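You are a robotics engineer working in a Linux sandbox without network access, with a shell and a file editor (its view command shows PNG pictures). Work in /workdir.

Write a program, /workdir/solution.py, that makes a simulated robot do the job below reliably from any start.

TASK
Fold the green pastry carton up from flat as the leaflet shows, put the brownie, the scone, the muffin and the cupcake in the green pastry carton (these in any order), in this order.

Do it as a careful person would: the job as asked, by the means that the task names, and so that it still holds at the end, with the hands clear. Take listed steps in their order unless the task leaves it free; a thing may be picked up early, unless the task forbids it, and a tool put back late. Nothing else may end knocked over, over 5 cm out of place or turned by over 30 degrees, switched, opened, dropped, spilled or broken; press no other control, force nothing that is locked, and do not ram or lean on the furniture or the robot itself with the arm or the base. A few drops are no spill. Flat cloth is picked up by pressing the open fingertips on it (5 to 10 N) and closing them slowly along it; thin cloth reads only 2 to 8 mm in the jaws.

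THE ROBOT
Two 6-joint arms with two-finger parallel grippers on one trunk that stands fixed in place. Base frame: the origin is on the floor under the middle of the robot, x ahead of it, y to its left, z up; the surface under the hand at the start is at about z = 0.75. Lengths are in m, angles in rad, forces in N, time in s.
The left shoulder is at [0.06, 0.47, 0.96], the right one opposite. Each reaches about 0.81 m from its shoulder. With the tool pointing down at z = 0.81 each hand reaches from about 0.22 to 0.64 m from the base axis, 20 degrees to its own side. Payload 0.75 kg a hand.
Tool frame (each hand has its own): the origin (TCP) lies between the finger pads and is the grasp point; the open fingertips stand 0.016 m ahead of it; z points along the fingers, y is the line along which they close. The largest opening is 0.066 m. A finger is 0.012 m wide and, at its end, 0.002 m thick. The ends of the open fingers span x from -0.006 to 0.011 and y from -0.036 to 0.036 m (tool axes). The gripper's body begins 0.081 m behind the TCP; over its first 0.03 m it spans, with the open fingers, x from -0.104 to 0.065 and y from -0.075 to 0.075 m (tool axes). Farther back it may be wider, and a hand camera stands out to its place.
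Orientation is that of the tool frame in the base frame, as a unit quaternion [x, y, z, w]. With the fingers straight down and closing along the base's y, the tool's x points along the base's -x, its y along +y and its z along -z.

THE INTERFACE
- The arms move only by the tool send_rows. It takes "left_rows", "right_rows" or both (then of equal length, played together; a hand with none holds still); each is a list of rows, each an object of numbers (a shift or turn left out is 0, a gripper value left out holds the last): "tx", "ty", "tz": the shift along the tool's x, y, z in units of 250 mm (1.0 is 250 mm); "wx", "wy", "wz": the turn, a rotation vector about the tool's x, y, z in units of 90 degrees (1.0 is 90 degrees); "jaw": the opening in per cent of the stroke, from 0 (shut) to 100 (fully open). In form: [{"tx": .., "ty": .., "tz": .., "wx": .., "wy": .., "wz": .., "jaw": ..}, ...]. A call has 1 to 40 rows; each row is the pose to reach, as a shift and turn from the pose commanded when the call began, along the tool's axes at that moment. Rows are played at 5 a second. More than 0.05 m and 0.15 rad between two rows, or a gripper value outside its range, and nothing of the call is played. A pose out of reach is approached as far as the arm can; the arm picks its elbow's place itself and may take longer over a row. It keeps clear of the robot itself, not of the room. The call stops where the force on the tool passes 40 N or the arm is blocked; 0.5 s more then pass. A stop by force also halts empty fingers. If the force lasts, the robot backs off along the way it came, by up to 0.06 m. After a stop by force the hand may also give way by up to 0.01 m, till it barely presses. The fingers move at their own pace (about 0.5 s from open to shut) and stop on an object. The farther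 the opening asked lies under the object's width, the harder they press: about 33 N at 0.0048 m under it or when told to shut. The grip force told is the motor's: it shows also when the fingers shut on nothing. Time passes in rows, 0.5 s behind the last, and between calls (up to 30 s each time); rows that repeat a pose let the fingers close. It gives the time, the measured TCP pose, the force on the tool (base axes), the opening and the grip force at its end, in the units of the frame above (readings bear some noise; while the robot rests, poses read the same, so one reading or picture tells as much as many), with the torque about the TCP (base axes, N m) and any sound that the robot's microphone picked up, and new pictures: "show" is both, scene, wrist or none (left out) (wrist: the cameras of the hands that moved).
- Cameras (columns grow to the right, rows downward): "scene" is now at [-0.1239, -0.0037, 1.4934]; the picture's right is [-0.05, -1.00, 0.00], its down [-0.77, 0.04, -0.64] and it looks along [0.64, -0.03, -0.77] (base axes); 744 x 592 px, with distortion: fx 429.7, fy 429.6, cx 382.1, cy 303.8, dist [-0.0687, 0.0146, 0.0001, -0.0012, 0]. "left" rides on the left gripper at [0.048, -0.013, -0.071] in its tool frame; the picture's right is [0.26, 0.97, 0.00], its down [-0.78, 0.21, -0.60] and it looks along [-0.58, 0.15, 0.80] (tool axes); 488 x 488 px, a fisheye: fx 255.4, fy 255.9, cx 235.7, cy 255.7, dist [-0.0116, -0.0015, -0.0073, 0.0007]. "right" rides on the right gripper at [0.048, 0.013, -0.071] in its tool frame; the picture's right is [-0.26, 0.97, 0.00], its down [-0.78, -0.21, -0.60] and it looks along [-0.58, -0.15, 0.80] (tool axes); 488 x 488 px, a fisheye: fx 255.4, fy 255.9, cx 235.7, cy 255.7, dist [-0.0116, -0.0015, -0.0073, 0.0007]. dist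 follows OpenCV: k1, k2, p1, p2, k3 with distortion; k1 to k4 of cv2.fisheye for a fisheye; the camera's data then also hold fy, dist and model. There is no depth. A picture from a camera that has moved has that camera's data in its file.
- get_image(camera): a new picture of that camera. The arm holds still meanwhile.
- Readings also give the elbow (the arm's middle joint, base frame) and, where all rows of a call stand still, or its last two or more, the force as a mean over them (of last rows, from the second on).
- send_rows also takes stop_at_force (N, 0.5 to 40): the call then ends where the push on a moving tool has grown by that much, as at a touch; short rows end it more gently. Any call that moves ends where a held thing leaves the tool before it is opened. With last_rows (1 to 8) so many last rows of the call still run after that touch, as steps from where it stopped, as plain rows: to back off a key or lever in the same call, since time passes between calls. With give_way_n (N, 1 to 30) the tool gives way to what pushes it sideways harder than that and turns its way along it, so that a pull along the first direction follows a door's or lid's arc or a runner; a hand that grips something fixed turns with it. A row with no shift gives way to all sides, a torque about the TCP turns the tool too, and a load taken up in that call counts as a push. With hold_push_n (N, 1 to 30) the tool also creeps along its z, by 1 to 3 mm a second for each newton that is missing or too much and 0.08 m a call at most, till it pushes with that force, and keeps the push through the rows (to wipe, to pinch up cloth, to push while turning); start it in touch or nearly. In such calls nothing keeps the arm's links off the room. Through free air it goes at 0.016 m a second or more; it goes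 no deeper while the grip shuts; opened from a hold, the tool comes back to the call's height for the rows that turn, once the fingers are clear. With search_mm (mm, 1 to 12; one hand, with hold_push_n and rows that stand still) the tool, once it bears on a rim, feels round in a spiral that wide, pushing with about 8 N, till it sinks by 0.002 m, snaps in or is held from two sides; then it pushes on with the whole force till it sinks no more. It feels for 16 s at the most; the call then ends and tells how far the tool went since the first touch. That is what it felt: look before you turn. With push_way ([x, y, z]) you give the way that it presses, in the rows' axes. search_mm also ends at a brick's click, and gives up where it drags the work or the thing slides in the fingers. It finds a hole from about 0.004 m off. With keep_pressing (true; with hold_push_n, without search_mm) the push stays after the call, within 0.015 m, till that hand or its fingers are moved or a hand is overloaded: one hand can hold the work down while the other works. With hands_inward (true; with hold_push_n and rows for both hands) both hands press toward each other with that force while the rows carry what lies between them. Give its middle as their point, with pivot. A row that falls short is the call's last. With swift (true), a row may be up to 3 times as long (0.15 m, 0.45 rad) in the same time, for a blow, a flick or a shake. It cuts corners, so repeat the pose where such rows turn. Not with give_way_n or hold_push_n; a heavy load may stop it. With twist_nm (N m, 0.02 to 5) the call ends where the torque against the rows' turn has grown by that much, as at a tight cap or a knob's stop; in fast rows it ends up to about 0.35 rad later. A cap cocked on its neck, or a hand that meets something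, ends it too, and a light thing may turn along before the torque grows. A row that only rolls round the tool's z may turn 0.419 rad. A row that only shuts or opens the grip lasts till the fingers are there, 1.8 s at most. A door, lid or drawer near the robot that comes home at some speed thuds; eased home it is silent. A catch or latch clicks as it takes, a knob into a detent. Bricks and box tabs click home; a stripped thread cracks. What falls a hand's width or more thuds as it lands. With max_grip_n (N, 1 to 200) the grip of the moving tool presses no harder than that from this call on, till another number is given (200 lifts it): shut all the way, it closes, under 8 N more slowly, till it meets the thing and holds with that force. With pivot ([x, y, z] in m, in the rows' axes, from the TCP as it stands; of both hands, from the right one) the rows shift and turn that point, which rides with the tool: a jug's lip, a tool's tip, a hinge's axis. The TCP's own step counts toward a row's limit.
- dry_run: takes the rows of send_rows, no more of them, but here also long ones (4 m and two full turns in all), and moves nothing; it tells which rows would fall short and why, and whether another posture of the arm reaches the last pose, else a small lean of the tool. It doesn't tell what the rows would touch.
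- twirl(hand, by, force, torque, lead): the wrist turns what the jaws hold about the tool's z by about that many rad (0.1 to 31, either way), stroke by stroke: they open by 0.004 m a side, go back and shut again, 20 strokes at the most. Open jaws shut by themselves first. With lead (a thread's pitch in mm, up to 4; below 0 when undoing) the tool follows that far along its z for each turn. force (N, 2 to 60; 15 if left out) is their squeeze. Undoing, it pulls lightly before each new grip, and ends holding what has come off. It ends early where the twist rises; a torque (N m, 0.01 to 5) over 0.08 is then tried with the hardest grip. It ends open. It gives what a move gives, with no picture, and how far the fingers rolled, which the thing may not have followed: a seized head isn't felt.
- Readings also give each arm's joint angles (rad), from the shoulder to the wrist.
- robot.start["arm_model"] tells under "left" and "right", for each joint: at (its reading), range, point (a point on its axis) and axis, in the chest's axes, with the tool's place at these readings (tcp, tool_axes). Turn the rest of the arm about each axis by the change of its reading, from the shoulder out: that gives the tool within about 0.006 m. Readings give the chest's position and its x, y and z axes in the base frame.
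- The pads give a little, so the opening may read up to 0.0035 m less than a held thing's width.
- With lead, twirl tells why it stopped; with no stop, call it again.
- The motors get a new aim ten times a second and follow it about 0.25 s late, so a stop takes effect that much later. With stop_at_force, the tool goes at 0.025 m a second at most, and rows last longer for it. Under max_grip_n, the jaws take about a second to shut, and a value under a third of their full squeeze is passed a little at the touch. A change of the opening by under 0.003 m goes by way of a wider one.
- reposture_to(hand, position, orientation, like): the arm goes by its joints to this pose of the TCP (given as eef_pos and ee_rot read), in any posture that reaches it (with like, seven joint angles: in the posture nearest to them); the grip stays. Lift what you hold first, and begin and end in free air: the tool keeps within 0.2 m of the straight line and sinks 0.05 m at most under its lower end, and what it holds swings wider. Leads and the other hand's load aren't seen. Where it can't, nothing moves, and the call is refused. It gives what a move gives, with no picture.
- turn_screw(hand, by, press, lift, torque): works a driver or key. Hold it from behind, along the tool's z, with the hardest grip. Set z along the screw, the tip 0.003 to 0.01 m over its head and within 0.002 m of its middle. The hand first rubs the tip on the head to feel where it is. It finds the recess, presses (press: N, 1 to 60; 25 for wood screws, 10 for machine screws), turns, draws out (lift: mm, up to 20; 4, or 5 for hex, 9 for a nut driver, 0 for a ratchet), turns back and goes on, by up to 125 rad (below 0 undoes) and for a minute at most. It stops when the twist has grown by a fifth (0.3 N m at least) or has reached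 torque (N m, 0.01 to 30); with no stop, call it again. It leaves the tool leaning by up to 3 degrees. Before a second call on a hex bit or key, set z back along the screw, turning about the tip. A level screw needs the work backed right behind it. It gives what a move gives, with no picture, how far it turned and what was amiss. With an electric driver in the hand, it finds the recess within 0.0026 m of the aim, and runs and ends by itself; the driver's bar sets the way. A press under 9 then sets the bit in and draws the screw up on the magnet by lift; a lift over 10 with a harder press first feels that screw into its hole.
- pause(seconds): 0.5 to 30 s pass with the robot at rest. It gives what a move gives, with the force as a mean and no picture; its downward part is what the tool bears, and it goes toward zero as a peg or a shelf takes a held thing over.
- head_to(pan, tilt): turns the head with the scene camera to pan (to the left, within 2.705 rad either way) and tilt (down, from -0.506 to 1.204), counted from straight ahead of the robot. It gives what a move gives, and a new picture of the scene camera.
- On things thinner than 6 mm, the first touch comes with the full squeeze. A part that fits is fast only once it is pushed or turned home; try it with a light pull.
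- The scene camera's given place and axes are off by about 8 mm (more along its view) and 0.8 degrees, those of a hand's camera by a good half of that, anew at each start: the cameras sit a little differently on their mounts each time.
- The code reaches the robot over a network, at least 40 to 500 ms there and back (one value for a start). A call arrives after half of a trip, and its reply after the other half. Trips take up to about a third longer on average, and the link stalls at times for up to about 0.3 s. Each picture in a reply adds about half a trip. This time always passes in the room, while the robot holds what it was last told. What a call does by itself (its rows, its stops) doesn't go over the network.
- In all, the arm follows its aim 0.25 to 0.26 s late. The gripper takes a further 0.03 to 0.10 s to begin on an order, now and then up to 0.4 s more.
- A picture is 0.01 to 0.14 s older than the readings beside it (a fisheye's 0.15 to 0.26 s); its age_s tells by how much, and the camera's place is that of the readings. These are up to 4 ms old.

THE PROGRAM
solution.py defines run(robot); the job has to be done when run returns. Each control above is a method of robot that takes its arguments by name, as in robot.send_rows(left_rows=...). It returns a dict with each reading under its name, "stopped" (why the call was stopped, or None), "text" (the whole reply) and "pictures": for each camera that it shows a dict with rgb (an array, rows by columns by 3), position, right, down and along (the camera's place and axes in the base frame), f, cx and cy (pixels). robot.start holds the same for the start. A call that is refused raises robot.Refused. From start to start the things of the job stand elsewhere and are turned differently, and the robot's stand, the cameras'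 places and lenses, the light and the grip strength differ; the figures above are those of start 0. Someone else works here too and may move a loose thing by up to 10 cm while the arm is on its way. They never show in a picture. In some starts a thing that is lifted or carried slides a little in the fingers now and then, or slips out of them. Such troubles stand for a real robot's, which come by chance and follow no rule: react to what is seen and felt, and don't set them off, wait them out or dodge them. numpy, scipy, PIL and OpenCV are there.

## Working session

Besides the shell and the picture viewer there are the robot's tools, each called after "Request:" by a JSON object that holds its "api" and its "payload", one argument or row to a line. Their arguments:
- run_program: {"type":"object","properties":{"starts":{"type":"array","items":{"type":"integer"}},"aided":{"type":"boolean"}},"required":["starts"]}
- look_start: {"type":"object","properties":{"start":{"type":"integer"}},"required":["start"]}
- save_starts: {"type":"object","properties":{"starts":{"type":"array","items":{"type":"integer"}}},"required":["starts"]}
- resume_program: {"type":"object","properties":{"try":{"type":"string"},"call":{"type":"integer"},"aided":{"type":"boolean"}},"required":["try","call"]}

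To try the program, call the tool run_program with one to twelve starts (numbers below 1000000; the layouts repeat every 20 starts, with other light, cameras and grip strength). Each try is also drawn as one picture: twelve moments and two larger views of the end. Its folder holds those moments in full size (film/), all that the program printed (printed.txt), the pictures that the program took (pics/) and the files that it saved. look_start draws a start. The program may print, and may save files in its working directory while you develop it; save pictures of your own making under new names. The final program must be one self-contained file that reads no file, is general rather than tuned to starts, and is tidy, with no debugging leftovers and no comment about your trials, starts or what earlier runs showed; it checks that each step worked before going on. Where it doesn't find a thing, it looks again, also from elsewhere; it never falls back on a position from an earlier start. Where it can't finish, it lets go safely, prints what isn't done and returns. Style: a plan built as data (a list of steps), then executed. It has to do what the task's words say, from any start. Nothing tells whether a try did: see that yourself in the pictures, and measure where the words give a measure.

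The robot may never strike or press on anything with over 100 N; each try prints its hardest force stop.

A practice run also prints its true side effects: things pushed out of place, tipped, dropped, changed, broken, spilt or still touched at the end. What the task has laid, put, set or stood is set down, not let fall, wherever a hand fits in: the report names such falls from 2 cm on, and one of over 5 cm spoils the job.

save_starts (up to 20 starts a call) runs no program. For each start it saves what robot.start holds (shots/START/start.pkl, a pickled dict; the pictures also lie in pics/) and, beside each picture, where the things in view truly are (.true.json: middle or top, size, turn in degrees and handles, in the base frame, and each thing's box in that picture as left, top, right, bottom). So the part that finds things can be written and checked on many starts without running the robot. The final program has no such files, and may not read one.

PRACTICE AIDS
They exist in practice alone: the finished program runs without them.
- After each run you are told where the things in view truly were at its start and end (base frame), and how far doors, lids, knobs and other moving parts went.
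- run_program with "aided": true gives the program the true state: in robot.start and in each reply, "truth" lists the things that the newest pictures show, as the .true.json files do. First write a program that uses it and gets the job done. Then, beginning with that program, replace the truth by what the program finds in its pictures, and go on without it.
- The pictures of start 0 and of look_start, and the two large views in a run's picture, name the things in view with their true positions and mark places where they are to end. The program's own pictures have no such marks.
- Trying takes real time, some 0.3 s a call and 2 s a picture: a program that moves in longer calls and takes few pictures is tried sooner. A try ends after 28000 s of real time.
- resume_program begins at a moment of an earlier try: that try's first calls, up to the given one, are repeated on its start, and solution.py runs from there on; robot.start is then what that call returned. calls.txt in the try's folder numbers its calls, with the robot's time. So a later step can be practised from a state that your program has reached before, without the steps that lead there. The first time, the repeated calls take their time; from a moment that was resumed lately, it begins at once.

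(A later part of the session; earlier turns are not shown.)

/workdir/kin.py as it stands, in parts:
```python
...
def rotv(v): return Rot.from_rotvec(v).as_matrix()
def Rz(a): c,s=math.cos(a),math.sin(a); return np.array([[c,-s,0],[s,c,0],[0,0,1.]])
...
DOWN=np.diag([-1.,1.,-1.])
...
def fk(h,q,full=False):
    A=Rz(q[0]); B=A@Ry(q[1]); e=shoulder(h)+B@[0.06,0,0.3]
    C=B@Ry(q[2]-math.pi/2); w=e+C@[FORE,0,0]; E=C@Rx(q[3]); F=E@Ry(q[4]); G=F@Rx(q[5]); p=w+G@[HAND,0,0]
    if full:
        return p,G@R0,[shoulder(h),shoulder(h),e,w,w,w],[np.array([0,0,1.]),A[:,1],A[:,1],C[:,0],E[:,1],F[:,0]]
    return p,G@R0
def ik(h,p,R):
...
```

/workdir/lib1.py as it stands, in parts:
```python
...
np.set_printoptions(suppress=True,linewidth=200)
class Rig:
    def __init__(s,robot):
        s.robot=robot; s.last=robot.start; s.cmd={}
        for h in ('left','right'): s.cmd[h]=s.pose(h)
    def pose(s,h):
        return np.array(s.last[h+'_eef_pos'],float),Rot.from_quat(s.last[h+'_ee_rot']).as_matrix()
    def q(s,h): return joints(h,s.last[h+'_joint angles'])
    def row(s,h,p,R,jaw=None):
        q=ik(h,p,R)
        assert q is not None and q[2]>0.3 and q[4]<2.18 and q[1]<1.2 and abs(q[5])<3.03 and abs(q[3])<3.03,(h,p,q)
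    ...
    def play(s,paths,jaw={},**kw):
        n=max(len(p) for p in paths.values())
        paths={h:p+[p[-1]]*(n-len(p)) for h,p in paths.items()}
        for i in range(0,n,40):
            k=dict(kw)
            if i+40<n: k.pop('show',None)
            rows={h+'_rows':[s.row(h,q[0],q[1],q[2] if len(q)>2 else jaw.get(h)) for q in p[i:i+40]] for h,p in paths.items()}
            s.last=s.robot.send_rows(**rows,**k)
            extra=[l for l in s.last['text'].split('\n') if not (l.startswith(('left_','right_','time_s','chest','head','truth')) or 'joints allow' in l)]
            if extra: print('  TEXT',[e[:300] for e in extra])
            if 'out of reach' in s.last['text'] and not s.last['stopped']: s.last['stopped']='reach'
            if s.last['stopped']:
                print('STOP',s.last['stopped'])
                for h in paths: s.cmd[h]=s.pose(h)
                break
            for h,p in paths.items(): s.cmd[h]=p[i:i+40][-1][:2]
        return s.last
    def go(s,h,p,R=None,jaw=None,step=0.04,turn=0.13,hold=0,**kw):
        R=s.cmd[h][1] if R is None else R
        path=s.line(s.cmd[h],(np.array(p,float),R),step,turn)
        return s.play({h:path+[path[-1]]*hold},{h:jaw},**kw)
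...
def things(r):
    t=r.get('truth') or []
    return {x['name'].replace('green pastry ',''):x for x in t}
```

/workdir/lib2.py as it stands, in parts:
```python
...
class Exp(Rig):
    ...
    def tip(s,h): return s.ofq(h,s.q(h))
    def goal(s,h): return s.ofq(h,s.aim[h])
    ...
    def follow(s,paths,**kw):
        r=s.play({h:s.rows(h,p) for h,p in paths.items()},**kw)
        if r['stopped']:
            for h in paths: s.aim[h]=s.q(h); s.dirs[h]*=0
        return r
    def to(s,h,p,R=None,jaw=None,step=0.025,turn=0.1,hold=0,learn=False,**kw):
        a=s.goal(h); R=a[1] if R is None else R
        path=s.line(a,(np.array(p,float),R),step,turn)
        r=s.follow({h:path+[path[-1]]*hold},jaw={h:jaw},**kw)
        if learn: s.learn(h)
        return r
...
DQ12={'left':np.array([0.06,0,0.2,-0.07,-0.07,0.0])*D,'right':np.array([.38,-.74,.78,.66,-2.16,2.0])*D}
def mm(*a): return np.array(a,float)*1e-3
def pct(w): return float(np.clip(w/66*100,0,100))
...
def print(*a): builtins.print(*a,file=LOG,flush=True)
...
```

```bash
cd /workdir && cat >> lib2.py <<'EOF'
UP=np.array([0,0,1.])
def unit(a): return np.array([math.cos(a*D),math.sin(a*D),0])
def base_for(az,prefer):
    """tool down, closing along azimuth az (deg, carton frame); of the two ways the one nearest to prefer"""
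    y=az-90
    while y-prefer>90: y-=180
    while y-prefer<=-90: y+=180
    return Rz(y*D)@DOWN
def apose(A,az,w,roll,jw=None,prefer=-60):
    d=unit(az); Q=rotv(np.cross(d,UP)*roll*D)
    return np.array(A,float)*1e-3+Q@d*w/2000,Q@base_for(az,prefer),pct(w if jw is None else jw)
def reframe(g):
    T=things(g.last); g.o=np.array(T['carton']['centre']); g.o[2]=0.75
    a=T['carton front wall']['pivot'] if 'carton front wall' in T else None
    ps=[]
    if 'carton left outer wall' in T and 'carton right outer wall' in T:
        d=np.array(T['carton left outer wall']['pivot'])-np.array(T['carton right outer wall']['pivot']); ps.append(math.atan2(d[1],d[0])-math.pi/2)
    ps.append((T['carton']['yaw']+90)*D); g.psi=np.mean(ps)
def brief(g,h,names):
    p,R=g.tip(h); T=things(g.last); c=Rz(-g.psi)@(np.array(T['carton']['centre'])-g.o)*1e3
    return f"[{'/'.join('%.0f'%T['carton '+n]['now'] if 'carton '+n in T else '?' for n in names)} w{g.last[h+'_width']*1e3:.1f} g{g.last[h+'_gripper_force']:.0f} Fz{g.last[h+'_contact_force'][2]:.0f} c{c[0]:.0f},{c[1]:.0f}]"
EOF
cat > e2.py <<'EOF'
def run(robot):
    g=Exp(robot,DQ12); g.psi=5.4*D; h='left'
    g.go('right',[0.33,-0.35,1.05],DOWN); g.aim['right']=g.q('right')
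    B=Rz(-90*D)@DOWN
    g.to(h,mm(0,0,90),B,jaw=100,learn=True); g.to(h,mm(0,0,40),learn=True); g.to(h,mm(0,0,15),learn=True,show='both')
    def trial(su,v,F,r0,z,rolls=(5,10),n=3,wait=0):
        az=0 if su>0 else 180; name=['back wall' if su>0 else 'front wall']
        A=lambda z:(su*45,v,z)
        p,R,j=apose(A(10),az,63,r0); g.to(h,p,R,jaw=j,step=0.02,learn=True,max_grip_n=200)
        p,R,j=apose(A(6),az,63,r0); g.to(h,p,R,jaw=j,learn=True)
        g.follow({h:[apose(A(k),az,63,r0) for k in (3,0,z/2,z,z)]}); out=[brief(g,h,name)]
        g.follow({h:[apose(A(z),az,58,r0,0)]*6},max_grip_n=F); out.append(brief(g,h,name))
        r=r0
        for roll in rolls:
            w=g.last['left_width']*1e3
            g.follow({h:[apose(A(z),az,w,r+(roll-r)*(k+1)/n,0) for k in range(n)]}); r=roll; out.append(brief(g,h,name))
        if wait: g.last=robot.pause(seconds=wait); out.append(brief(g,h,name))
        g.follow({h:[apose(A(z),az,w,r*k,0) for k in (0.5,0)]+[apose(A(z),az,w,0,64)]*2+[apose(A(12),az,w,0,64)]})
        out.append(brief(g,h,name))
        print(f'su{su} F{F} r{r0} z{z}',' '.join(out)); reframe(g)
    for su in (1,-1):
        for F,r0,z in ((8,-2,-6),(12,-2,-6),(12,-2,-12),(18,-2,-12),(12,-3,-12),(12,-1,-12)):
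            trial(su,0,F,r0,z,wait=3)
    p,R=g.goal(h); g.to(h,p+[0,0,0.08],show='both')
EOF
cat geo.py kin.py lib1.py lib2.py e2.py > solution.py
```

```text
(no output)
```

Request:
{"api": "run_program", "payload": {
  "starts": [12],
  "aided": true
}}

```text
start 12: the program crashed; ended at 110 s after 55 calls; force stops 0; side effects: none; picture: runs/011_start12/film.png
truly, at the start (base frame, m): green pastry carton middle [0.384, 0.145, 0.751], turned -85.0 degrees; brownie middle [0.436, -0.225, 0.767], turned -79.0 degrees; green pastry carton inside top [0.388, 0.146, 0.752], turned -85.0 degrees; scone middle [0.347, -0.241, 0.77], turned -69.0 degrees; muffin middle [0.331, -0.153, 0.776], turned -64.0 degrees; cupcake middle [0.419, -0.136, 0.78], turned -74.0 degrees; green pastry carton front wall middle [0.303, 0.138, 0.751], turned to 0.0 degrees (shut 90.0, open 0.0); steel platter middle [0.383, -0.189, 0.755], turned -79.0 degrees; green pastry carton right front ear middle [0.316, 0.014, 0.751], turned to 0.0 degrees (shut 90.0, open 0.0); green pastry carton right outer wall middle [0.396, 0.024, 0.751], turned to 0.0 degrees (shut 90.0, open 0.0); green pastry carton right wall top middle [0.398, 0.001, 0.751], turned to 0.0 degrees (shut 90.0, open 0.0); green pastry carton back wall middle [0.466, 0.153, 0.751], turned to -0.0 degrees (shut 90.0, open 0.0); green pastry carton right inner wall middle [0.4, -0.022, 0.751], turned to 0.0 degrees (shut 90.0, open 0.0); green pastry carton right back ear middle [0.476, 0.029, 0.751], turned to 0.0 degrees (shut 90.0, open 0.0); green pastry carton left front ear middle [0.292, 0.262, 0.751], turned to 0.0 degrees (shut 90.0, open 0.0); green pastry carton left outer wall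 middle [0.373, 0.267, 0.751], turned to 0.0 degrees (shut 90.0, open 0.0)
truly, at the end (base frame, m): green pastry carton middle [0.254, 0.123, 0.751], turned -82.0 degrees; brownie middle [0.436, -0.225, 0.767], turned -79.0 degrees; green pastry carton inside top [0.258, 0.123, 0.752], turned -82.0 degrees; scone middle [0.347, -0.241, 0.77], turned -69.0 degrees; muffin middle [0.331, -0.153, 0.776], turned -64.0 degrees; cupcake middle [0.419, -0.136, 0.78], turned -74.0 degrees; green pastry carton front wall middle [0.173, 0.111, 0.751], turned to -0.1 degrees (shut 90.0, open 0.0); green pastry carton back wall middle [0.335, 0.134, 0.754], turned to 8.0 degrees (shut 90.0, open 0.0); green pastry carton left outer wall middle [0.237, 0.244, 0.751], turned to 0.5 degrees (shut 90.0, open 0.0); green pastry carton right outer wall middle [0.271, 0.002, 0.751], turned to 0.1 degrees (shut 90.0, open 0.0); green pastry carton left wall top middle [0.234, 0.267, 0.751], turned to -0.0 degrees (shut 90.0, open 0.0); green pastry carton left back ear middle [0.316, 0.257, 0.754], turned to 0.4 degrees (shut 90.0, open 0.0); green pastry carton right front ear middle [0.192, -0.012, 0.751], turned to 0.0 degrees (shut 90.0, open 0.0); green pastry carton right wall top middle [0.274, -0.021, 0.751], turned to -0.0 degrees (shut 90.0, open 0.0); green pastry carton left inner wall middle [0.231, 0.289, 0.752], turned to -0.0 degrees (shut 90.0, open 0.0); green pastry carton right back ear middle [0.351, 0.01, 0.754], turned to 0.5 degrees (shut 90.0, open 0.0)
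truly, parts that move: green pastry carton front wall turns from 90 (shut) to 0 (open) degrees: 0 at the start, -0.1 to 0 on the way, -0.1 at the end; green pastry carton right front ear turns from 90 (shut) to 0 (open) degrees: 0 at the start, 0 to 0 on the way, 0 at the end; green pastry carton right outer wall turns from 90 (shut) to 0 (open) degrees: 0 at the start, 0 to 0.4 on the way, 0.1 at the end; green pastry carton right wall top turns from 90 (shut) to 0 (open) degrees: 0 at the start, 0 to 0 on the way, -0 at the end; green pastry carton back wall turns from 90 (shut) to 0 (open) degrees: -0 at the start, -0 to 20 on the way, 8 at the end; green pastry carton right inner wall turns from 90 (shut) to 0 (open) degrees: 0 at the start, 0 to 0 on the way, -0 at the end; green pastry carton right back ear turns from 90 (shut) to 0 (open) degrees: 0 at the start, 0 to 0.6 on the way, 0.5 at the end; green pastry carton left front ear turns from 90 (shut) to 0 (open) degrees: 0 at the start, -0.1 to 0 on the way, -0.1 at the end
Traceback (most recent call last):
  File "solution.py", line 202, in run
    trial(su,0,F,r0,z,wait=3)
    ~~~~~^^^^^^^^^^^^^^^^^^^^
  File "solution.py", line 190, in trial
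    g.follow({h:[apose(A(k),az,63,r0) for k in (3,0,z/2,z,z)]}); out=[brief(g,h,name)]
    ~~~~~~~~^^^^^^^^^^^^^^^^^^^^^^^^^^^^^^^^^^^^^^^^^^^^^^^^^^^
  File "solution.py", line 135, in follow
    r=s.play({h:s.rows(h,p) for h,p in paths.items()},**kw)
  File "solution.py", line 91, in play
    s.last=s.robot.send_rows(**rows,**k)
           ~~~~~~~~~~~~~~~~~^^^^^^^^^^^^
Refused: row 1 steps farther than a row can; nothing moved
```

```bash
cd /workdir && cat $(ls -d runs/* | tail -1)/log.txt
```

```text
su1 F8 r-2 z-6 [0 w63.2 g1 Fz10 c1,-0] [1 w43.4 g7 Fz6 c-2,0] [0 w18.9 g0 Fz3 c-7,1] [0 w0.0 g3 Fz-0 c-6,-0] [0 w0.0 g3 Fz-0 c-6,-0] [0 w64.2 g0 Fz-5 c-36,0]
su1 F12 r-2 z-6 [0 w64.2 g0 Fz11 c0,0] [0 w31.6 g0 Fz6 c-9,-1] [-0 w0.0 g4 Fz-1 c-19,0] [-0 w0.0 g4 Fz-2 c-33,1] [-0 w0.0 g3 Fz0 c-34,1] [-0 w64.5 g0 Fz-6 c-63,3]
su1 F12 r-2 z-12 [0 w64.2 g0 Fz22 c0,0] [1 w55.2 g12 Fz12 c3,-1] [1 w27.6 g1 Fz8 c12,-5] [1 w0.0 g16 Fz3 c19,-6] [1 w0.0 g16 Fz3 c19,-6] [1 w64.2 g0 Fz-5 c-3,-5]
su1 F18 r-2 z-12 [1 w62.3 g0 Fz28 c0,0] [3 w45.0 g16 Fz16 c3,-2] [10 w38.7 g12 Fz11 c1,-3] [15 w37.8 g15 Fz11 c1,-3] [16 w37.8 g15 Fz11 c1,-3] [2 w63.5 g0 Fz-4 c-17,-3]
su1 F12 r-3 z-12 [2 w62.0 g0 Fz27 c0,0] [2 w45.9 g12 Fz14 c3,-0] [12 w45.3 g11 Fz14 c3,-0] [17 w45.0 g10 Fz15 c3,-0] [3 w20.1 g0 Fz12 c-2,-1] [3 w64.2 g0 Fz-5 c-12,-3]
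su1 F12 r-1 z-12 [3 w64.8 g2 Fz26 c0,0] [4 w56.7 g12 Fz22 c1,-0] [12 w56.4 g12 Fz19 c1,-0] [20 w55.8 g11 Fz20 c1,-0] [20 w55.5 g13 Fz22 c1,-0] [8 w63.9 g0 Fz-5 c0,0]
  TEXT ["left hand out of reach, approached as far as the arm can: row 5 (row 5: the arm would meet the robot's body; short by 0.011 m and 0.0 rad)"]
STOP reach
  TEXT ["left hand out of reach, approached as far as the arm can: row 1 (row 1: the arm would meet the robot's body; short by 0.027 m and 0.017 rad)"]
STOP reach
```

```bash
cd /workdir && cat > e2.py <<'EOF'
def run(robot):
    g=Exp(robot,DQ12); g.psi=5.4*D; h='left'
    g.go('right',[0.33,-0.35,1.05],DOWN); g.aim['right']=g.q('right')
    B=Rz(-90*D)@DOWN
    g.to(h,mm(0,0,90),B,jaw=100,learn=True); g.to(h,mm(0,0,40),learn=True); g.to(h,mm(0,0,15),learn=True,show='both')
    def start(su,F,r0,z):
        az=0 if su>0 else 180; name=['back wall' if su>0 else 'front wall']
        A=lambda z:(su*45,0,z)
        p,R,j=apose(A(10),az,63,r0); g.to(h,p,R,jaw=j,step=0.02,learn=True,max_grip_n=200)
        p,R,j=apose(A(6),az,63,r0); g.to(h,p,R,jaw=j,learn=True)
        g.follow({h:[apose(A(k),az,63,r0) for k in (3,0,z/2,z,z)]}); out=[brief(g,h,name)]
        g.follow({h:[apose(A(z),az,56,r0,0)]*6},max_grip_n=F); out.append(brief(g,h,name))
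        r=r0; ok=True
        for roll,n in ((2,4),(8,3),(24,5)):
            w=g.last['left_width']*1e3
            g.follow({h:[apose(A(z),az,w,r+(roll-r)*(k+1)/n,0) for k in range(n)]}); r=roll; out.append(brief(g,h,name))
            if g.last['left_width']<0.03: ok=False; break
        w=g.last['left_width']*1e3
        if ok:
            g.follow({h:[apose(A(k),az,w,r,0) for k in (z/2,2)]+[apose(A(2),az,66,r)]*3},max_grip_n=200); out.append(brief(g,h,name))
        p,R=g.goal(h); g.to(h,p+[0,0,0.035]); g.to(h,p+[0,0,0.035],jaw=100,show='both'); out.append(brief(g,h,name))
        print(f'su{su} F{F} r{r0} z{z}',' '.join(out)); reframe(g)
        return ok
    def clamp(su,lean,depth,theta):
        # pose with the closed tips on the flap at depth from the hinge, flap at theta, tool along the flap
        az=0 if su>0 else 180; d=unit(az); Q=rotv(np.cross(d,UP)*(theta-90)*D)
        return (d*61+UP*1+Q@UP*depth)*1e-3,Q@base_for(az,-60)
    def fold(su,theta0,theta,wait=0):
        az=0 if su>0 else 180; name=['back wall' if su>0 else 'front wall']; d=unit(az)
        p,R=clamp(su,0,70,theta0); g.to(h,p+[0,0,0.01],R,jaw=100,learn=True)
        p,R=clamp(su,0,22,theta0); g.to(h,p,R,jaw=pct(40)); out=[brief(g,h,name)]
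        g.to(h,p,R,jaw=0,hold=3,max_grip_n=200); out.append(brief(g,h,name))
        g.follow({h:[clamp(su,0,22,t) for t in np.linspace(theta0,theta,int(abs(theta-theta0)/6)+2)[1:]]},show='wrist'); out.append(brief(g,h,name))
        if wait: g.last=robot.pause(seconds=wait); out.append(brief(g,h,name))
        back=max(60,theta-35)
        g.follow({h:[clamp(su,0,22,t) for t in np.linspace(theta,back,int(abs(theta-back)/6)+2)[1:]]}) if theta>100 else None
        g.to(h,g.goal(h)[0],jaw=pct(50),hold=2); out.append(brief(g,h,name))
        p,R=g.goal(h); g.to(h,p-R[:,2]*0.05,show='both'); out.append(brief(g,h,name))
        g.last=robot.pause(seconds=5); out.append(brief(g,h,name))
        print(f'fold {su} {theta0}->{theta}',' '.join(out)); reframe(g)
    for su in (-1,1):
        for F,r0,z in ((12,-1.5,-14),(16,-1.5,-16),(16,-2.5,-16),(20,-2,-16)):
            if start(su,F,r0,z): break
    fold(1,55,70); fold(1,60,95); fold(1,65,125); fold(1,70,125,20)
    p,R=g.goal(h); g.to(h,p+[0,0,0.08],show='both')
EOF
cat geo.py kin.py lib1.py lib2.py e2.py > solution.py
```

```text
(no output)
```

Request:
{"api": "run_program", "payload": {
  "starts": [12],
  "aided": true
}}

```text
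start 12: the program crashed; ended at 107 s after 60 calls; force stops 8, the hardest at 51 N; side effects: none; picture: runs/012_start12/film.png
truly, at the start (base frame, m): green pastry carton middle [0.384, 0.145, 0.751], turned -85.0 degrees; brownie middle [0.436, -0.225, 0.767], turned -79.0 degrees; green pastry carton inside top [0.388, 0.146, 0.752], turned -85.0 degrees; scone middle [0.347, -0.241, 0.77], turned -69.0 degrees; muffin middle [0.331, -0.153, 0.776], turned -64.0 degrees; cupcake middle [0.419, -0.136, 0.78], turned -74.0 degrees; green pastry carton front wall middle [0.303, 0.138, 0.751], turned to 0.0 degrees (shut 90.0, open 0.0); steel platter middle [0.383, -0.189, 0.755], turned -79.0 degrees; green pastry carton right front ear middle [0.316, 0.014, 0.751], turned to 0.0 degrees (shut 90.0, open 0.0); green pastry carton right outer wall middle [0.396, 0.024, 0.751], turned to 0.0 degrees (shut 90.0, open 0.0); green pastry carton right wall top middle [0.398, 0.001, 0.751], turned to 0.0 degrees (shut 90.0, open 0.0); green pastry carton back wall middle [0.466, 0.153, 0.751], turned to -0.0 degrees (shut 90.0, open 0.0); green pastry carton right inner wall middle [0.4, -0.022, 0.751], turned to 0.0 degrees (shut 90.0, open 0.0); green pastry carton right back ear middle [0.476, 0.029, 0.751], turned to 0.0 degrees (shut 90.0, open 0.0); green pastry carton left front ear middle [0.292, 0.262, 0.751], turned to 0.0 degrees (shut 90.0, open 0.0); green pastry carton left outer wall middle [0.373, 0.267, 0.751], turned to 0.0 degrees (shut 90.0, open 0.0)
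truly, at the end (base frame, m): green pastry carton middle [0.362, 0.128, 0.751], turned -85.0 degrees; brownie middle [0.436, -0.225, 0.767], turned -79.0 degrees; green pastry carton inside top [0.366, 0.129, 0.752], turned -85.0 degrees; scone middle [0.347, -0.241, 0.77], turned -69.0 degrees; muffin middle [0.331, -0.153, 0.776], turned -64.0 degrees; cupcake middle [0.419, -0.136, 0.78], turned -74.0 degrees; green pastry carton back wall middle [0.444, 0.135, 0.751], turned to 0.0 degrees (shut 90.0, open 0.0); green pastry carton left back ear middle [0.432, 0.259, 0.752], turned to 1.1 degrees (shut 90.0, open 0.0); green pastry carton right back ear middle [0.453, 0.01, 0.751], turned to 1.0 degrees (shut 90.0, open 0.0); green pastry carton left outer wall middle [0.352, 0.25, 0.751], turned to 0.0 degrees (shut 90.0, open 0.0); green pastry carton right outer wall middle [0.372, 0.007, 0.751], turned to 0.1 degrees (shut 90.0, open 0.0); green pastry carton front wall middle [0.281, 0.122, 0.754], turned to 8.1 degrees (shut 90.0, open 0.0); green pastry carton left wall top middle [0.351, 0.273, 0.751], turned to 0.0 degrees (shut 90.0, open 0.0); open cake box middle [0.613, 0.155, 0.784], turned -89.0 degrees; green pastry carton right wall top middle [0.374, -0.017, 0.751], turned to -0.1 degrees (shut 90.0, open 0.0); order card middle [0.565, -0.002, 0.75], turned -95.0 degrees
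truly, parts that move: green pastry carton front wall turns from 90 (shut) to 0 (open) degrees: 0 at the start, 0 to 27.2 on the way, 8.1 at the end; green pastry carton right front ear turns from 90 (shut) to 0 (open) degrees: 0 at the start, 0 to 0.5 on the way, 0.4 at the end; green pastry carton right outer wall turns from 90 (shut) to 0 (open) degrees: 0 at the start, 0 to 1 on the way, 0.1 at the end; green pastry carton right wall top turns from 90 (shut) to 0 (open) degrees: 0 at the start, -0.2 to 0 on the way, -0.1 at the end; green pastry carton back wall turns from 90 (shut) to 0 (open) degrees: -0 at the start, -0.1 to 13.4 on the way, 0 at the end; green pastry carton right inner wall turns from 90 (shut) to 0 (open) degrees: 0 at the start, -0.2 to 0 on the way, -0.2 at the end; green pastry carton right back ear turns from 90 (shut) to 0 (open) degrees: 0 at the start, 0 to 1.1 on the way, 1 at the end; green pastry carton left front ear turns from 90 (shut) to 0 (open) degrees: 0 at the start, 0 to 1.3 on the way, 1 at the end
Traceback (most recent call last):
  File "solution.py", line 223, in run
    fold(1,55,70); fold(1,60,95); fold(1,65,125); fold(1,70,125,20)
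    ~~~~^^^^^^^^^
  File "solution.py", line 209, in fold
    p,R=clamp(su,0,70,theta0); g.to(h,p+[0,0,0.01],R,jaw=100,learn=True)
                               ~~~~^^^^^^^^^^^^^^^^^^^^^^^^^^^^^^^^^^^^^
  File "solution.py", line 142, in to
    r=s.follow({h:path+[path[-1]]*hold},jaw={h:jaw},**kw)
  File "solution.py", line 135, in follow
    r=s.play({h:s.rows(h,p) for h,p in paths.items()},**kw)
                ~~~~~~^^^^^
  File "solution.py", line 130, in rows
    q=s.toq(h,w[0],w[1]); d=q-prev; prev=q
  File "solution.py", line 122, in toq
    P,Q=s.world(p,R); q=ik(h,P-Q@TIP,Q); assert q is not None,(h,p); return q-s.dq[h]
                                                ^^^^^^^^^^^^^
AssertionError: ('left', array([0.10115035, 0.        , 0.06834064]))
```

```bash
cd /workdir && cat $(ls -d runs/* | tail -1)/log.txt
```

```text
  TEXT ['stops so far: 1, the hardest at 40 N', 'stopped in row 2 (left hand): the force on the tool passed its limit at 40 N (the readings are from after the stop); the commanded pose is now the measured one']
STOP stopped in row 2 (left hand): the force on the tool passed its limit at 40 N (the readings are from after the stop); the commanded pose is now the measured one
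  TEXT ['stops so far: 2, the hardest at 40 N', 'stopped in row 4 (left hand): the force on the tool passed its limit at 40 N (the readings are from after the stop); the commanded pose is now the measured one']
STOP stopped in row 4 (left hand): the force on the tool passed its limit at 40 N (the readings are from after the stop); the commanded pose is now the measured one
  TEXT ['stops so far: 2, the hardest at 40 N']
  TEXT ['stops so far: 2, the hardest at 40 N']
  TEXT ['stops so far: 2, the hardest at 40 N']
su-1 F12 r-1.5 z-14 [0 w63.5 g2 Fz35 c0,0] [0 w59.5 g0 Fz5 c-1,0] [1 w65.7 g1 Fz-0 c3,-3] [0 w13.3 g2 Fz14 c-1,-4] [0 w66.0 g0 Fz0 c-11,-2]
  TEXT ['stops so far: 2, the hardest at 40 N']
  TEXT ['stops so far: 2, the hardest at 40 N']
  TEXT ['stops so far: 3, the hardest at 40 N', 'stopped in row 5 (left hand): the force on the tool passed its limit at 40 N (the readings are from after the stop); the commanded pose is now the measured one']
STOP stopped in row 5 (left hand): the force on the tool passed its limit at 40 N (the readings are from after the stop); the commanded pose is now the measured one
  TEXT ['stops so far: 4, the hardest at 40 N', 'stopped in row 3 (left hand): the force on the tool passed its limit at 40 N (the readings are from after the stop); the commanded pose is now the measured one']
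STOP stopped in row 3 (left hand): the force on the tool passed its limit at 40 N (the readings are from after the stop); the commanded pose is now the measured one
  TEXT ['stops so far: 4, the hardest at 40 N']
  TEXT ['stops so far: 5, the hardest at 40 N', 'stopped in row 3 (left hand): the force on the tool passed its limit at 40 N (the readings are from after the stop); the commanded pose is now the measured one']
STOP stopped in row 3 (left hand): the force on the tool passed its limit at 40 N (the readings are from after the stop); the commanded pose is now the measured one
  TEXT ['stops so far: 5, the hardest at 40 N']
  TEXT ['stops so far: 5, the hardest at 40 N']
su-1 F16 r-1.5 z-16 [0 w63.2 g1 Fz3 c1,-0] [1 w65.4 g2 Fz0 c8,-4] [4 w42.2 g14 Fz30 c9,-4] [0 w29.5 g0 Fz-0 c13,-7] [0 w65.4 g0 Fz-7 c8,-8]
  TEXT ['stops so far: 5, the hardest at 40 N']
  TEXT ['stops so far: 5, the hardest at 40 N']
  TEXT ['stops so far: 6, the hardest at 47 N', 'stopped in row 5 (left hand): the force on the tool passed its limit at 47 N (the readings are from after the stop); the commanded pose is now the measured one']
STOP stopped in row 5 (left hand): the force on the tool passed its limit at 47 N (the readings are from after the stop); the commanded pose is now the measured one
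  TEXT ['stops so far: 7, the hardest at 51 N', 'stopped in row 3 (left hand): the force on the tool passed its limit at 51 N (the readings are from after the stop); the commanded pose is now the measured one']
STOP stopped in row 3 (left hand): the force on the tool passed its limit at 51 N (the readings are from after the stop); the commanded pose is now the measured one
  TEXT ['stops so far: 8, the hardest at 51 N', 'stopped in row 3 (left hand): the force on the tool passed its limit at 40 N (the readings are from after the stop); the commanded pose is now the measured one']
STOP stopped in row 3 (left hand): the force on the tool passed its limit at 40 N (the readings are from after the stop); the commanded pose is now the measured one
  TEXT ['stops so far: 8, the hardest at 51 N']
  TEXT ['stops so far: 8, the hardest at 51 N']
  TEXT ['stops so far: 8, the hardest at 51 N']
  TEXT ['stops so far: 8, the hardest at 51 N']
  TEXT ['stops so far: 8, the hardest at 51 N']
su-1 F16 r-2.5 z-16 [0 w65.7 g0 Fz0 c0,0] [0 w55.8 g2 Fz2 c-1,0] [1 w49.0 g5 Fz0 c7,-4] [10 w40.6 g14 Fz26 c15,-7] [27 w40.0 g13 Fz26 c15,-8] [8 w66.0 g0 Fz-3 c23,-7] [8 w66.0 g0 Fz-6 c23,-7]
  TEXT ['stops so far: 8, the hardest at 51 N']
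  TEXT ['stops so far: 8, the hardest at 51 N']
  TEXT ['stops so far: 8, the hardest at 51 N']
  TEXT ['stops so far: 8, the hardest at 51 N']
  TEXT ['stops so far: 8, the hardest at 51 N']
  TEXT ['stops so far: 8, the hardest at 51 N']
  TEXT ['stops so far: 8, the hardest at 51 N']
su1 F12 r-1.5 z-14 [0 w64.2 g2 Fz18 c0,0] [1 w47.7 g5 Fz8 c3,-1] [0 w0.0 g16 Fz7 c9,-4] [0 w65.4 g0 Fz-6 c6,-1]
  TEXT ['stops so far: 8, the hardest at 51 N']
  TEXT ['stops so far: 8, the hardest at 51 N']
  TEXT ['stops so far: 8, the hardest at 51 N']
  TEXT ['stops so far: 8, the hardest at 51 N']
  TEXT ['stops so far: 8, the hardest at 51 N']
  TEXT ['stops so far: 8, the hardest at 51 N']
  TEXT ['stops so far: 8, the hardest at 51 N']
  TEXT ['stops so far: 8, the hardest at 51 N']
  TEXT ['stops so far: 8, the hardest at 51 N']
su1 F16 r-1.5 z-16 [0 w62.9 g0 Fz25 c2,-0] [4 w40.0 g12 Fz12 c1,-2] [8 w36.0 g14 Fz9 c-3,-1] [13 w36.0 g14 Fz9 c-3,-1] [0 w0.0 g7 Fz3 c3,-2] [0 w66.0 g0 Fz-6 c-1,1]
  TEXT ['stops so far: 8, the hardest at 51 N']
  TEXT ['stops so far: 8, the hardest at 51 N']
  TEXT ['stops so far: 8, the hardest at 51 N']
  TEXT ['stops so far: 8, the hardest at 51 N']
  TEXT ['stops so far: 8, the hardest at 51 N']
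  TEXT ['stops so far: 8, the hardest at 51 N']
  TEXT ['stops so far: 8, the hardest at 51 N']
su1 F16 r-2.5 z-16 [0 w60.1 g0 Fz20 c0,0] [3 w34.4 g14 Fz11 c-2,-1] [0 w0.0 g11 Fz11 c-3,-1] [0 w66.0 g0 Fz-5 c-7,2]
  TEXT ['stops so far: 8, the hardest at 51 N']
  TEXT ['stops so far: 8, the hardest at 51 N']
  TEXT ['stops so far: 8, the hardest at 51 N']
  TEXT ['stops so far: 8, the hardest at 51 N']
  TEXT ['stops so far: 8, the hardest at 51 N']
  TEXT ['stops so far: 8, the hardest at 51 N']
  TEXT ['stops so far: 8, the hardest at 51 N']
su1 F20 r-2 z-16 [0 w62.6 g0 Fz20 c0,0] [-0 w0.0 g16 Fz10 c-10,-2] [-0 w0.0 g16 Fz8 c-31,-0] [0 w66.0 g0 Fz-5 c-41,1]
```

```bash
cd /workdir
python3 - <<'EOF'
s=open('lib1.py').read()
s=s.replace("""if not (l.startswith(('left_','right_','time_s','chest','head','truth')) or 'joints allow' in l)]""","""if not (l.startswith(('left_','right_','time_s','chest','head','truth','stop')) or 'joints allow' in l)]""")
s=s.replace("print('STOP',s.last['stopped'])","print('STOP',s.last['stopped'][:90])")
s=s.replace("""            for h,p in paths.items(): s.cmd[h]=p[i:i+40][-1][:2]
""","""            for h,p in paths.items():
                s.cmd[h]=p[i:i+40][-1][:2]
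                DATA.append((h,ik(h,*s.cmd[h]),s.q(h),s.last[h+'_contact_force'],s.last[h+'_moment'])); pickle.dump(DATA,open('data.pkl','wb'))
""")
s=s.replace("class Rig:","DATA=[]\nclass Rig:")
open('lib1.py','w').write(s)
EOF
cat > e2.py <<'EOF'
def run(robot):
    g=Exp(robot,DQ12); g.psi=5.4*D; h='left'
    g.go('right',[0.33,-0.35,1.05],DOWN); g.aim['right']=g.q('right')
    B=Rz(-90*D)@DOWN
    g.to(h,mm(0,0,90),B,jaw=100,learn=True); g.to(h,mm(0,0,40),learn=True); g.to(h,mm(0,0,15),learn=True,show='both')
    def trial(su,F,r0,z,light=True,v=0):
        az=0 if su>0 else 180; name=['back wall' if su>0 else 'front wall']
        A=lambda z:(su*43,v,z)
        p,R,j=apose(A(10),az,64,r0); g.to(h,p,R,jaw=j,step=0.02,learn=True,max_grip_n=200)
        p,R,j=apose(A(6),az,64,r0); g.to(h,p,R,jaw=j,learn=True); out=[]
        if light:
            g.follow({h:[apose(A(k),az,64,r0) for k in (3,0,-1.5,-1.5)]+[apose(A(-1.5),az,58,r0)]*3}); out.append(brief(g,h,name))
            g.follow({h:[apose(A(k),az,58,r0) for k in (z/2,z,z)]}); out.append(brief(g,h,name))
        else:
            g.follow({h:[apose(A(k),az,64,r0) for k in (3,0,z/2,z,z)]}); out.append(brief(g,h,name))
        g.follow({h:[apose(A(z),az,58,r0,0)]*5},max_grip_n=F); out.append(brief(g,h,name))
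        r=r0
        for roll,n in ((0,2),(2,2),(4,2),(6,2)):
            w=g.last['left_width']*1e3
            if w<30: break
            g.follow({h:[apose(A(z),az,w,r+(roll-r)*(k+1)/n,0) for k in range(n)]}); r=roll; out.append(brief(g,h,name))
        w=g.last['left_width']*1e3
        g.follow({h:[apose(A(z),az,w,r,w+4)]+[apose(A(15),az,w,r,w+4)]*2})
        print(f'su{su} F{F} r{r0} z{z} L{light:d}',' '.join(out),brief(g,h,name)); reframe(g)
    for su,z in ((-1,-10),(1,-13)):
        for F,r0,light in ((7,-1.5,0),(7,-1.5,1),(7,-2.5,1),(5,-2.5,1),(9,-2.5,1),(3,-2.5,1)):
            trial(su,F,r0,z,light)
    p,R=g.goal(h); g.to(h,p+[0,0,0.08],show='both')
EOF
cat geo.py kin.py lib1.py lib2.py e2.py > solution.py
```

```text
(no output)
```

Request:
{"api": "run_program", "payload": {
  "starts": [12],
  "aided": true
}}

```text
start 12: the program ran to its end; ended at 241 s after 111 calls; force stops 1, the hardest at 40 N; side effects: open box was pushed out of place; open box lid was changed; picture: runs/013_start12/film.png
truly, at the start (base frame, m): green pastry carton middle [0.384, 0.145, 0.751], turned -85.0 degrees; brownie middle [0.436, -0.225, 0.767], turned -79.0 degrees; green pastry carton inside top [0.388, 0.146, 0.752], turned -85.0 degrees; scone middle [0.347, -0.241, 0.77], turned -69.0 degrees; muffin middle [0.331, -0.153, 0.776], turned -64.0 degrees; cupcake middle [0.419, -0.136, 0.78], turned -74.0 degrees; green pastry carton front wall middle [0.303, 0.138, 0.751], turned to 0.0 degrees (shut 90.0, open 0.0); steel platter middle [0.383, -0.189, 0.755], turned -79.0 degrees; green pastry carton right front ear middle [0.316, 0.014, 0.751], turned to 0.0 degrees (shut 90.0, open 0.0); green pastry carton right outer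 wall middle [0.396, 0.024, 0.751], turned to 0.0 degrees (shut 90.0, open 0.0); green pastry carton right wall top middle [0.398, 0.001, 0.751], turned to 0.0 degrees (shut 90.0, open 0.0); green pastry carton back wall middle [0.466, 0.153, 0.751], turned to -0.0 degrees (shut 90.0, open 0.0); green pastry carton right inner wall middle [0.4, -0.022, 0.751], turned to 0.0 degrees (shut 90.0, open 0.0); green pastry carton right back ear middle [0.476, 0.029, 0.751], turned to 0.0 degrees (shut 90.0, open 0.0); green pastry carton left front ear middle [0.292, 0.262, 0.751], turned to 0.0 degrees (shut 90.0, open 0.0); green pastry carton left outer wall middle [0.373, 0.267, 0.751], turned to 0.0 degrees (shut 90.0, open 0.0)
truly, at the end (base frame, m): green pastry carton middle [0.432, 0.114, 0.751], turned -85.0 degrees; brownie middle [0.436, -0.225, 0.767], turned -79.0 degrees; green pastry carton inside top [0.436, 0.115, 0.752], turned -85.0 degrees; scone middle [0.347, -0.241, 0.77], turned -69.0 degrees; muffin middle [0.331, -0.153, 0.776], turned -64.0 degrees; cupcake middle [0.419, -0.136, 0.78], turned -74.0 degrees; green pastry carton back wall middle [0.513, 0.121, 0.751], turned to 0.3 degrees (shut 90.0, open 0.0); green pastry carton left outer wall middle [0.421, 0.236, 0.751], turned to 0.1 degrees (shut 90.0, open 0.0); green pastry carton left back ear middle [0.501, 0.245, 0.751], turned to 0.3 degrees (shut 90.0, open 0.0); green pastry carton front wall middle [0.35, 0.107, 0.751], turned to 0.2 degrees (shut 90.0, open 0.0); green pastry carton right outer wall middle [0.442, -0.007, 0.751], turned to 0.1 degrees (shut 90.0, open 0.0); green pastry carton right back ear middle [0.523, -0.003, 0.751], turned to 0.3 degrees (shut 90.0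, open 0.0); green pastry carton left wall top middle [0.419, 0.259, 0.751], turned to -0.0 degrees (shut 90.0, open 0.0); open cake box middle [0.631, 0.154, 0.784], turned -86.0 degrees; green pastry carton right wall top middle [0.444, -0.031, 0.751], turned to -0.0 degrees (shut 90.0, open 0.0); green pastry carton left inner wall middle [0.417, 0.282, 0.751], turned to -0.0 degrees (shut 90.0, open 0.0)
truly, parts that move: green pastry carton front wall turns from 90 (shut) to 0 (open) degrees: 0 at the start, 0 to 10.1 on the way, 0.2 at the end; green pastry carton right front ear turns from 90 (shut) to 0 (open) degrees: 0 at the start, 0 to 0.7 on the way, 0.7 at the end; green pastry carton right outer wall turns from 90 (shut) to 0 (open) degrees: 0 at the start, 0 to 0.5 on the way, 0.1 at the end; green pastry carton right wall top turns from 90 (shut) to 0 (open) degrees: 0 at the start, 0 to 0 on the way, -0 at the end; green pastry carton back wall turns from 90 (shut) to 0 (open) degrees: -0 at the start, -0 to 12.2 on the way, 0.3 at the end; green pastry carton right inner wall turns from 90 (shut) to 0 (open) degrees: 0 at the start, 0 to 0 on the way, -0 at the end; green pastry carton right back ear turns from 90 (shut) to 0 (open) degrees: 0 at the start, 0 to 0.4 on the way, 0.3 at the end; green pastry carton left front ear turns from 90 (shut) to 0 (open) degrees: 0 at the start, 0 to 0.6 on the way, 0.6 at the end
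```

```bash
cd /workdir && cat $(ls -d runs/* | tail -1)/log.txt
```

```text
su-1 F7 r-1.5 z-10 L0 [0 w65.7 g0 Fz25 c0,0] [0 w60.1 g6 Fz20 c4,-4] [2 w60.1 g5 Fz19 c4,-4] [4 w60.1 g6 Fz18 c4,-4] [7 w59.8 g6 Fz18 c4,-4] [10 w59.8 g6 Fz19 c4,-4] [0 w63.5 g0 Fz-5 c5,-4]
su-1 F7 r-1.5 z-10 L1 [0 w57.7 g0 Fz5 c3,-0] [0 w57.7 g0 Fz22 c4,-1] [0 w56.7 g6 Fz19 c6,-3] [1 w56.7 g5 Fz17 c6,-3] [4 w56.7 g6 Fz16 c6,-3] [7 w56.4 g6 Fz17 c6,-3] [10 w56.4 g6 Fz15 c6,-3] [0 w60.5 g0 Fz-5 c7,-3]
su-1 F7 r-2.5 z-10 L1 [0 w59.5 g2 Fz10 c0,0] [0 w60.5 g4 Fz27 c0,0] [0 w57.7 g6 Fz28 c0,0] [1 w53.0 g6 Fz19 c5,-4] [0 w38.1 g2 Fz9 c6,-6] [0 w18.3 g0 Fz12 c5,-5] [0 w22.6 g0 Fz-6 c6,-5]
su-1 F5 r-2.5 z-10 L1 [0 w59.5 g2 Fz9 c0,0] [0 w60.5 g4 Fz27 c0,0] [0 w60.8 g5 Fz27 c0,0] [0 w57.3 g6 Fz20 c3,-3] [0 w37.2 g0 Fz14 c3,-4] [0 w15.2 g1 Fz12 c1,-4] [0 w18.6 g0 Fz-6 c1,-3]
STOP stopped in row 1 (left hand): the force on the tool passed its limit at 40 N (the readings
su-1 F9 r-2.5 z-10 L1 [0 w59.2 g2 Fz13 c0,0] [0 w60.1 g6 Fz28 c0,0] [0 w59.2 g0 Fz1 c4,-3] [2 w44.0 g9 Fz21 c10,-5] [0 w12.7 g6 Fz13 c13,-7] [0 w17.0 g0 Fz-6 c13,-7]
su-1 F3 r-2.5 z-10 L1 [0 w59.5 g3 Fz12 c0,0] [0 w60.5 g5 Fz27 c0,0] [0 w66.0 g2 Fz27 c0,0] [0 w60.8 g8 Fz19 c2,-2] [0 w39.7 g0 Fz11 c2,-2] [0 w22.3 g0 Fz14 c1,-2] [0 w26.4 g0 Fz-6 c2,-2]
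su1 F7 r-1.5 z-13 L0 [0 w65.4 g2 Fz17 c0,0] [0 w54.2 g6 Fz9 c3,-2] [0 w26.7 g2 Fz8 c9,-5] [0 w30.4 g0 Fz-4 c4,-3]
su1 F7 r-1.5 z-13 L1 [0 w58.3 g0 Fz-1 c2,-1] [0 w58.9 g1 Fz18 c2,-1] [0 w58.0 g6 Fz17 c2,-1] [0 w48.0 g1 Fz9 c6,-4] [0 w28.8 g1 Fz7 c11,-6] [0 w32.9 g0 Fz-5 c6,-4]
su1 F7 r-2.5 z-13 L1 [0 w58.6 g0 Fz-0 c0,0] [0 w57.3 g0 Fz15 c0,0] [0 w53.3 g6 Fz13 c2,-1] [4 w53.3 g6 Fz9 c2,-1] [6 w53.0 g6 Fz8 c2,-1] [0 w41.5 g1 Fz10 c5,-2] [0 w22.3 g0 Fz6 c9,-4] [0 w26.4 g0 Fz-5 c2,-1]
su1 F5 r-2.5 z-13 L1 [0 w58.3 g0 Fz1 c-1,1] [0 w58.0 g0 Fz15 c-1,1] [0 w56.4 g3 Fz15 c0,1] [2 w53.6 g4 Fz9 c1,-0] [1 w40.9 g0 Fz6 c4,-1] [1 w21.7 g1 Fz8 c8,-4] [1 w25.4 g0 Fz-5 c1,-1]
su1 F9 r-2.5 z-13 L1 [1 w58.0 g0 Fz-0 c0,0] [1 w57.0 g0 Fz15 c0,0] [1 w52.4 g8 Fz15 c3,-0] [5 w52.1 g8 Fz6 c3,-0] [8 w52.1 g8 Fz9 c3,-0] [10 w52.1 g9 Fz10 c3,-0] [12 w51.8 g8 Fz9 c3,-0] [0 w55.8 g0 Fz-5 c-3,0]
su1 F3 r-2.5 z-13 L1 [0 w58.3 g1 Fz-1 c-1,0] [0 w58.3 g0 Fz15 c-1,0] [0 w53.6 g2 Fz15 c1,-0] [0 w46.5 g2 Fz8 c2,-1] [0 w31.3 g1 Fz9 c5,-2] [0 w9.6 g0 Fz8 c9,-4] [0 w13.9 g0 Fz-6 c3,-1]
```

```bash
cd /workdir && cat > t8.py <<'EOF'
exec(open('geo.py').read()); exec(open('kin.py').read())
import pickle,sys
np.set_printoptions(suppress=True,linewidth=200,precision=2)
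Dd=[d for d in pickle.load(open(sys.argv[1],'rb')) if d[0]=='left']
T=[];E=[]
for h,qc,q,F,M in Dd:
    p,R,o,a=fk(h,q,True)
    tau=np.array([np.dot(np.cross(a[i],p-o[i]),F)+np.dot(a[i],M) for i in range(6)])
    T.append(tau);E.append(qc-q)
T=np.array(T);E=np.array(E)
for i in range(6):
    A=np.stack([E[:,i],np.ones(len(E))],1); c,*_=np.linalg.lstsq(A,-T[:,i],rcond=None)
    print(i,'kp,off',c,'rms',np.std(A@c+T[:,i]),'range e',E[:,i].min()*1e3,E[:,i].max()*1e3,'tau',T[:,i].min(),T[:,i].max())
for k in range(3,30): print(E[k]*1e3,T[k])
EOF
python3 t8.py runs/013_start12/data.pkl
```

```text
0 kp,off [67.85 -0.2 ] rms 0.34883372852364447 range e -10.489343330109646 31.30125630613101 tau -1.9140030024410877 1.5135551966366259
1 kp,off [120.24   2.14] rms 2.5266289160592175 range e -30.60001680941482 35.803892995672435 tau -8.19126826270848 2.93303149950529
2 kp,off [236.05  -0.52] rms 1.6634129401155415 range e -30.99209668285685 24.63639728362721 tau -5.934335664719102 5.052255780856697
3 kp,off [ 9.57 -0.05] rms 0.26397476288811467 range e -12.286932507973928 17.111240237004015 tau -0.8233451696343091 0.4635730346636521
4 kp,off [78.35 -0.21] rms 2.101097184281225 range e -49.48612294883104 15.724131358794136 tau -4.031195329636957 5.179665985926525
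5 kp,off [14.    0.02] rms 0.09291701573656706 range e -17.35219043182823 14.853217054879519 tau -0.3064240960641367 0.38739523303053197
[ -6.87 -17.57  10.72   4.06   2.3  -14.21] [ 0.32  0.16 -3.12  0.19 -1.97  0.07]
[-4.53  7.54  8.85 -3.21 -0.72 -1.43] [ 0.51 -1.94 -1.92  0.28 -0.5   0.08]
[ -3.    34.32   8.01  -1.52 -31.08   3.13] [ 0.44 -7.38  0.68  0.06  2.83  0.04]
[  7.26  25.5    7.53   0.85 -24.77   7.68] [-0.4  -5.85  0.39 -0.13  2.33 -0.12]
[  4.75  28.72   1.69  -6.12 -10.43   9.09] [ 0.07 -5.31  1.98  0.27  2.65 -0.2 ]
[  6.12  28.4    2.35 -10.64 -11.35  12.55] [-0.38 -5.18  1.66  0.1   2.48 -0.21]
[  7.24  29.09   1.33 -11.6   -9.93  12.96] [-0.55 -5.35  1.46  0.1   2.45 -0.21]
[  6.38  30.     1.24 -12.29  -9.16  14.85] [-0.62 -5.57  1.31  0.11  2.49 -0.19]
[  6.38 -19.31  -1.61   0.66  -3.39  -2.22] [-0.52  1.85  0.68 -0.02 -0.2   0.09]
[ -3.69 -19.33  15.49   1.02  -6.63  -3.09] [ 0.27  0.56 -2.99  0.17 -1.96  0.06]
[-0.58  5.06 10.69 -0.42  2.52  3.09] [-0.32 -1.11 -0.66 -0.06 -0.12 -0.  ]
[11.88  8.84 -0.3  -1.13 -4.61  6.97] [-0.46 -0.39  2.84 -0.28  1.84 -0.13]
[  9.88  27.28   3.65  -0.06 -25.65   3.93] [-0.54 -6.39  1.53 -0.06  3.02 -0.21]
[  7.88  26.28   3.65   4.94 -16.65  -0.07] [-0.57 -6.16 -0.61 -0.1   1.8  -0.05]
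[12.61 29.69 -3.64 -6.68 -1.21 13.76] [-0.95 -4.85  1.57 -0.03  2.27 -0.06]
[11.62 26.84  2.44 -8.2  -9.74 13.66] [-1.12 -4.88  1.37 -0.29  2.25 -0.27]
[10.38 28.    1.82 -3.29 -8.97  9.63] [-0.48 -4.94  1.5  -0.05  2.39 -0.31]
[11.17 30.36 -2.88 -5.25 -2.88 12.22] [-0.43 -4.33  1.63  0.02  2.31 -0.26]
[  2.17 -19.01  -2.68   4.29  -1.08  -3.39] [-0.09  2.35  1.55  0.04  0.11 -0.06]
[ -7.33 -14.22  10.45   3.9    0.37 -11.17] [ 0.31  0.46 -3.01  0.2  -2.    0.07]
[ -9.45   9.55   7.27   1.74   0.83 -11.75] [ 0.28 -1.65 -1.13  0.16 -0.15  0.07]
[ 14.09  19.52 -11.63   1.45 -10.44   3.24] [-0.79 -1.29  4.52 -0.45  3.22  0.05]
[ 12.09  35.8   -8.74   3.24 -38.32  -4.78] [-0.53 -6.4   4.45 -0.58  4.98  0.21]
[ 14.09  34.8   -6.74   7.24 -45.32  -8.78] [-0.77 -6.76  4.6  -0.49  5.18  0.39]
[ 10.1   28.77   2.61  -3.78 -15.24  12.25] [-0.43 -5.66  1.8   0.09  2.76 -0.15]
[ 1.34 25.37  9.99 -5.23 -8.15  5.13] [ 0.73 -2.72  0.55  0.26  1.19 -0.06]
[ 0.56 24.28  8.06 -2.92 -1.78  4.89] [ 0.15 -3.94  0.47  0.2   1.57 -0.04]
```

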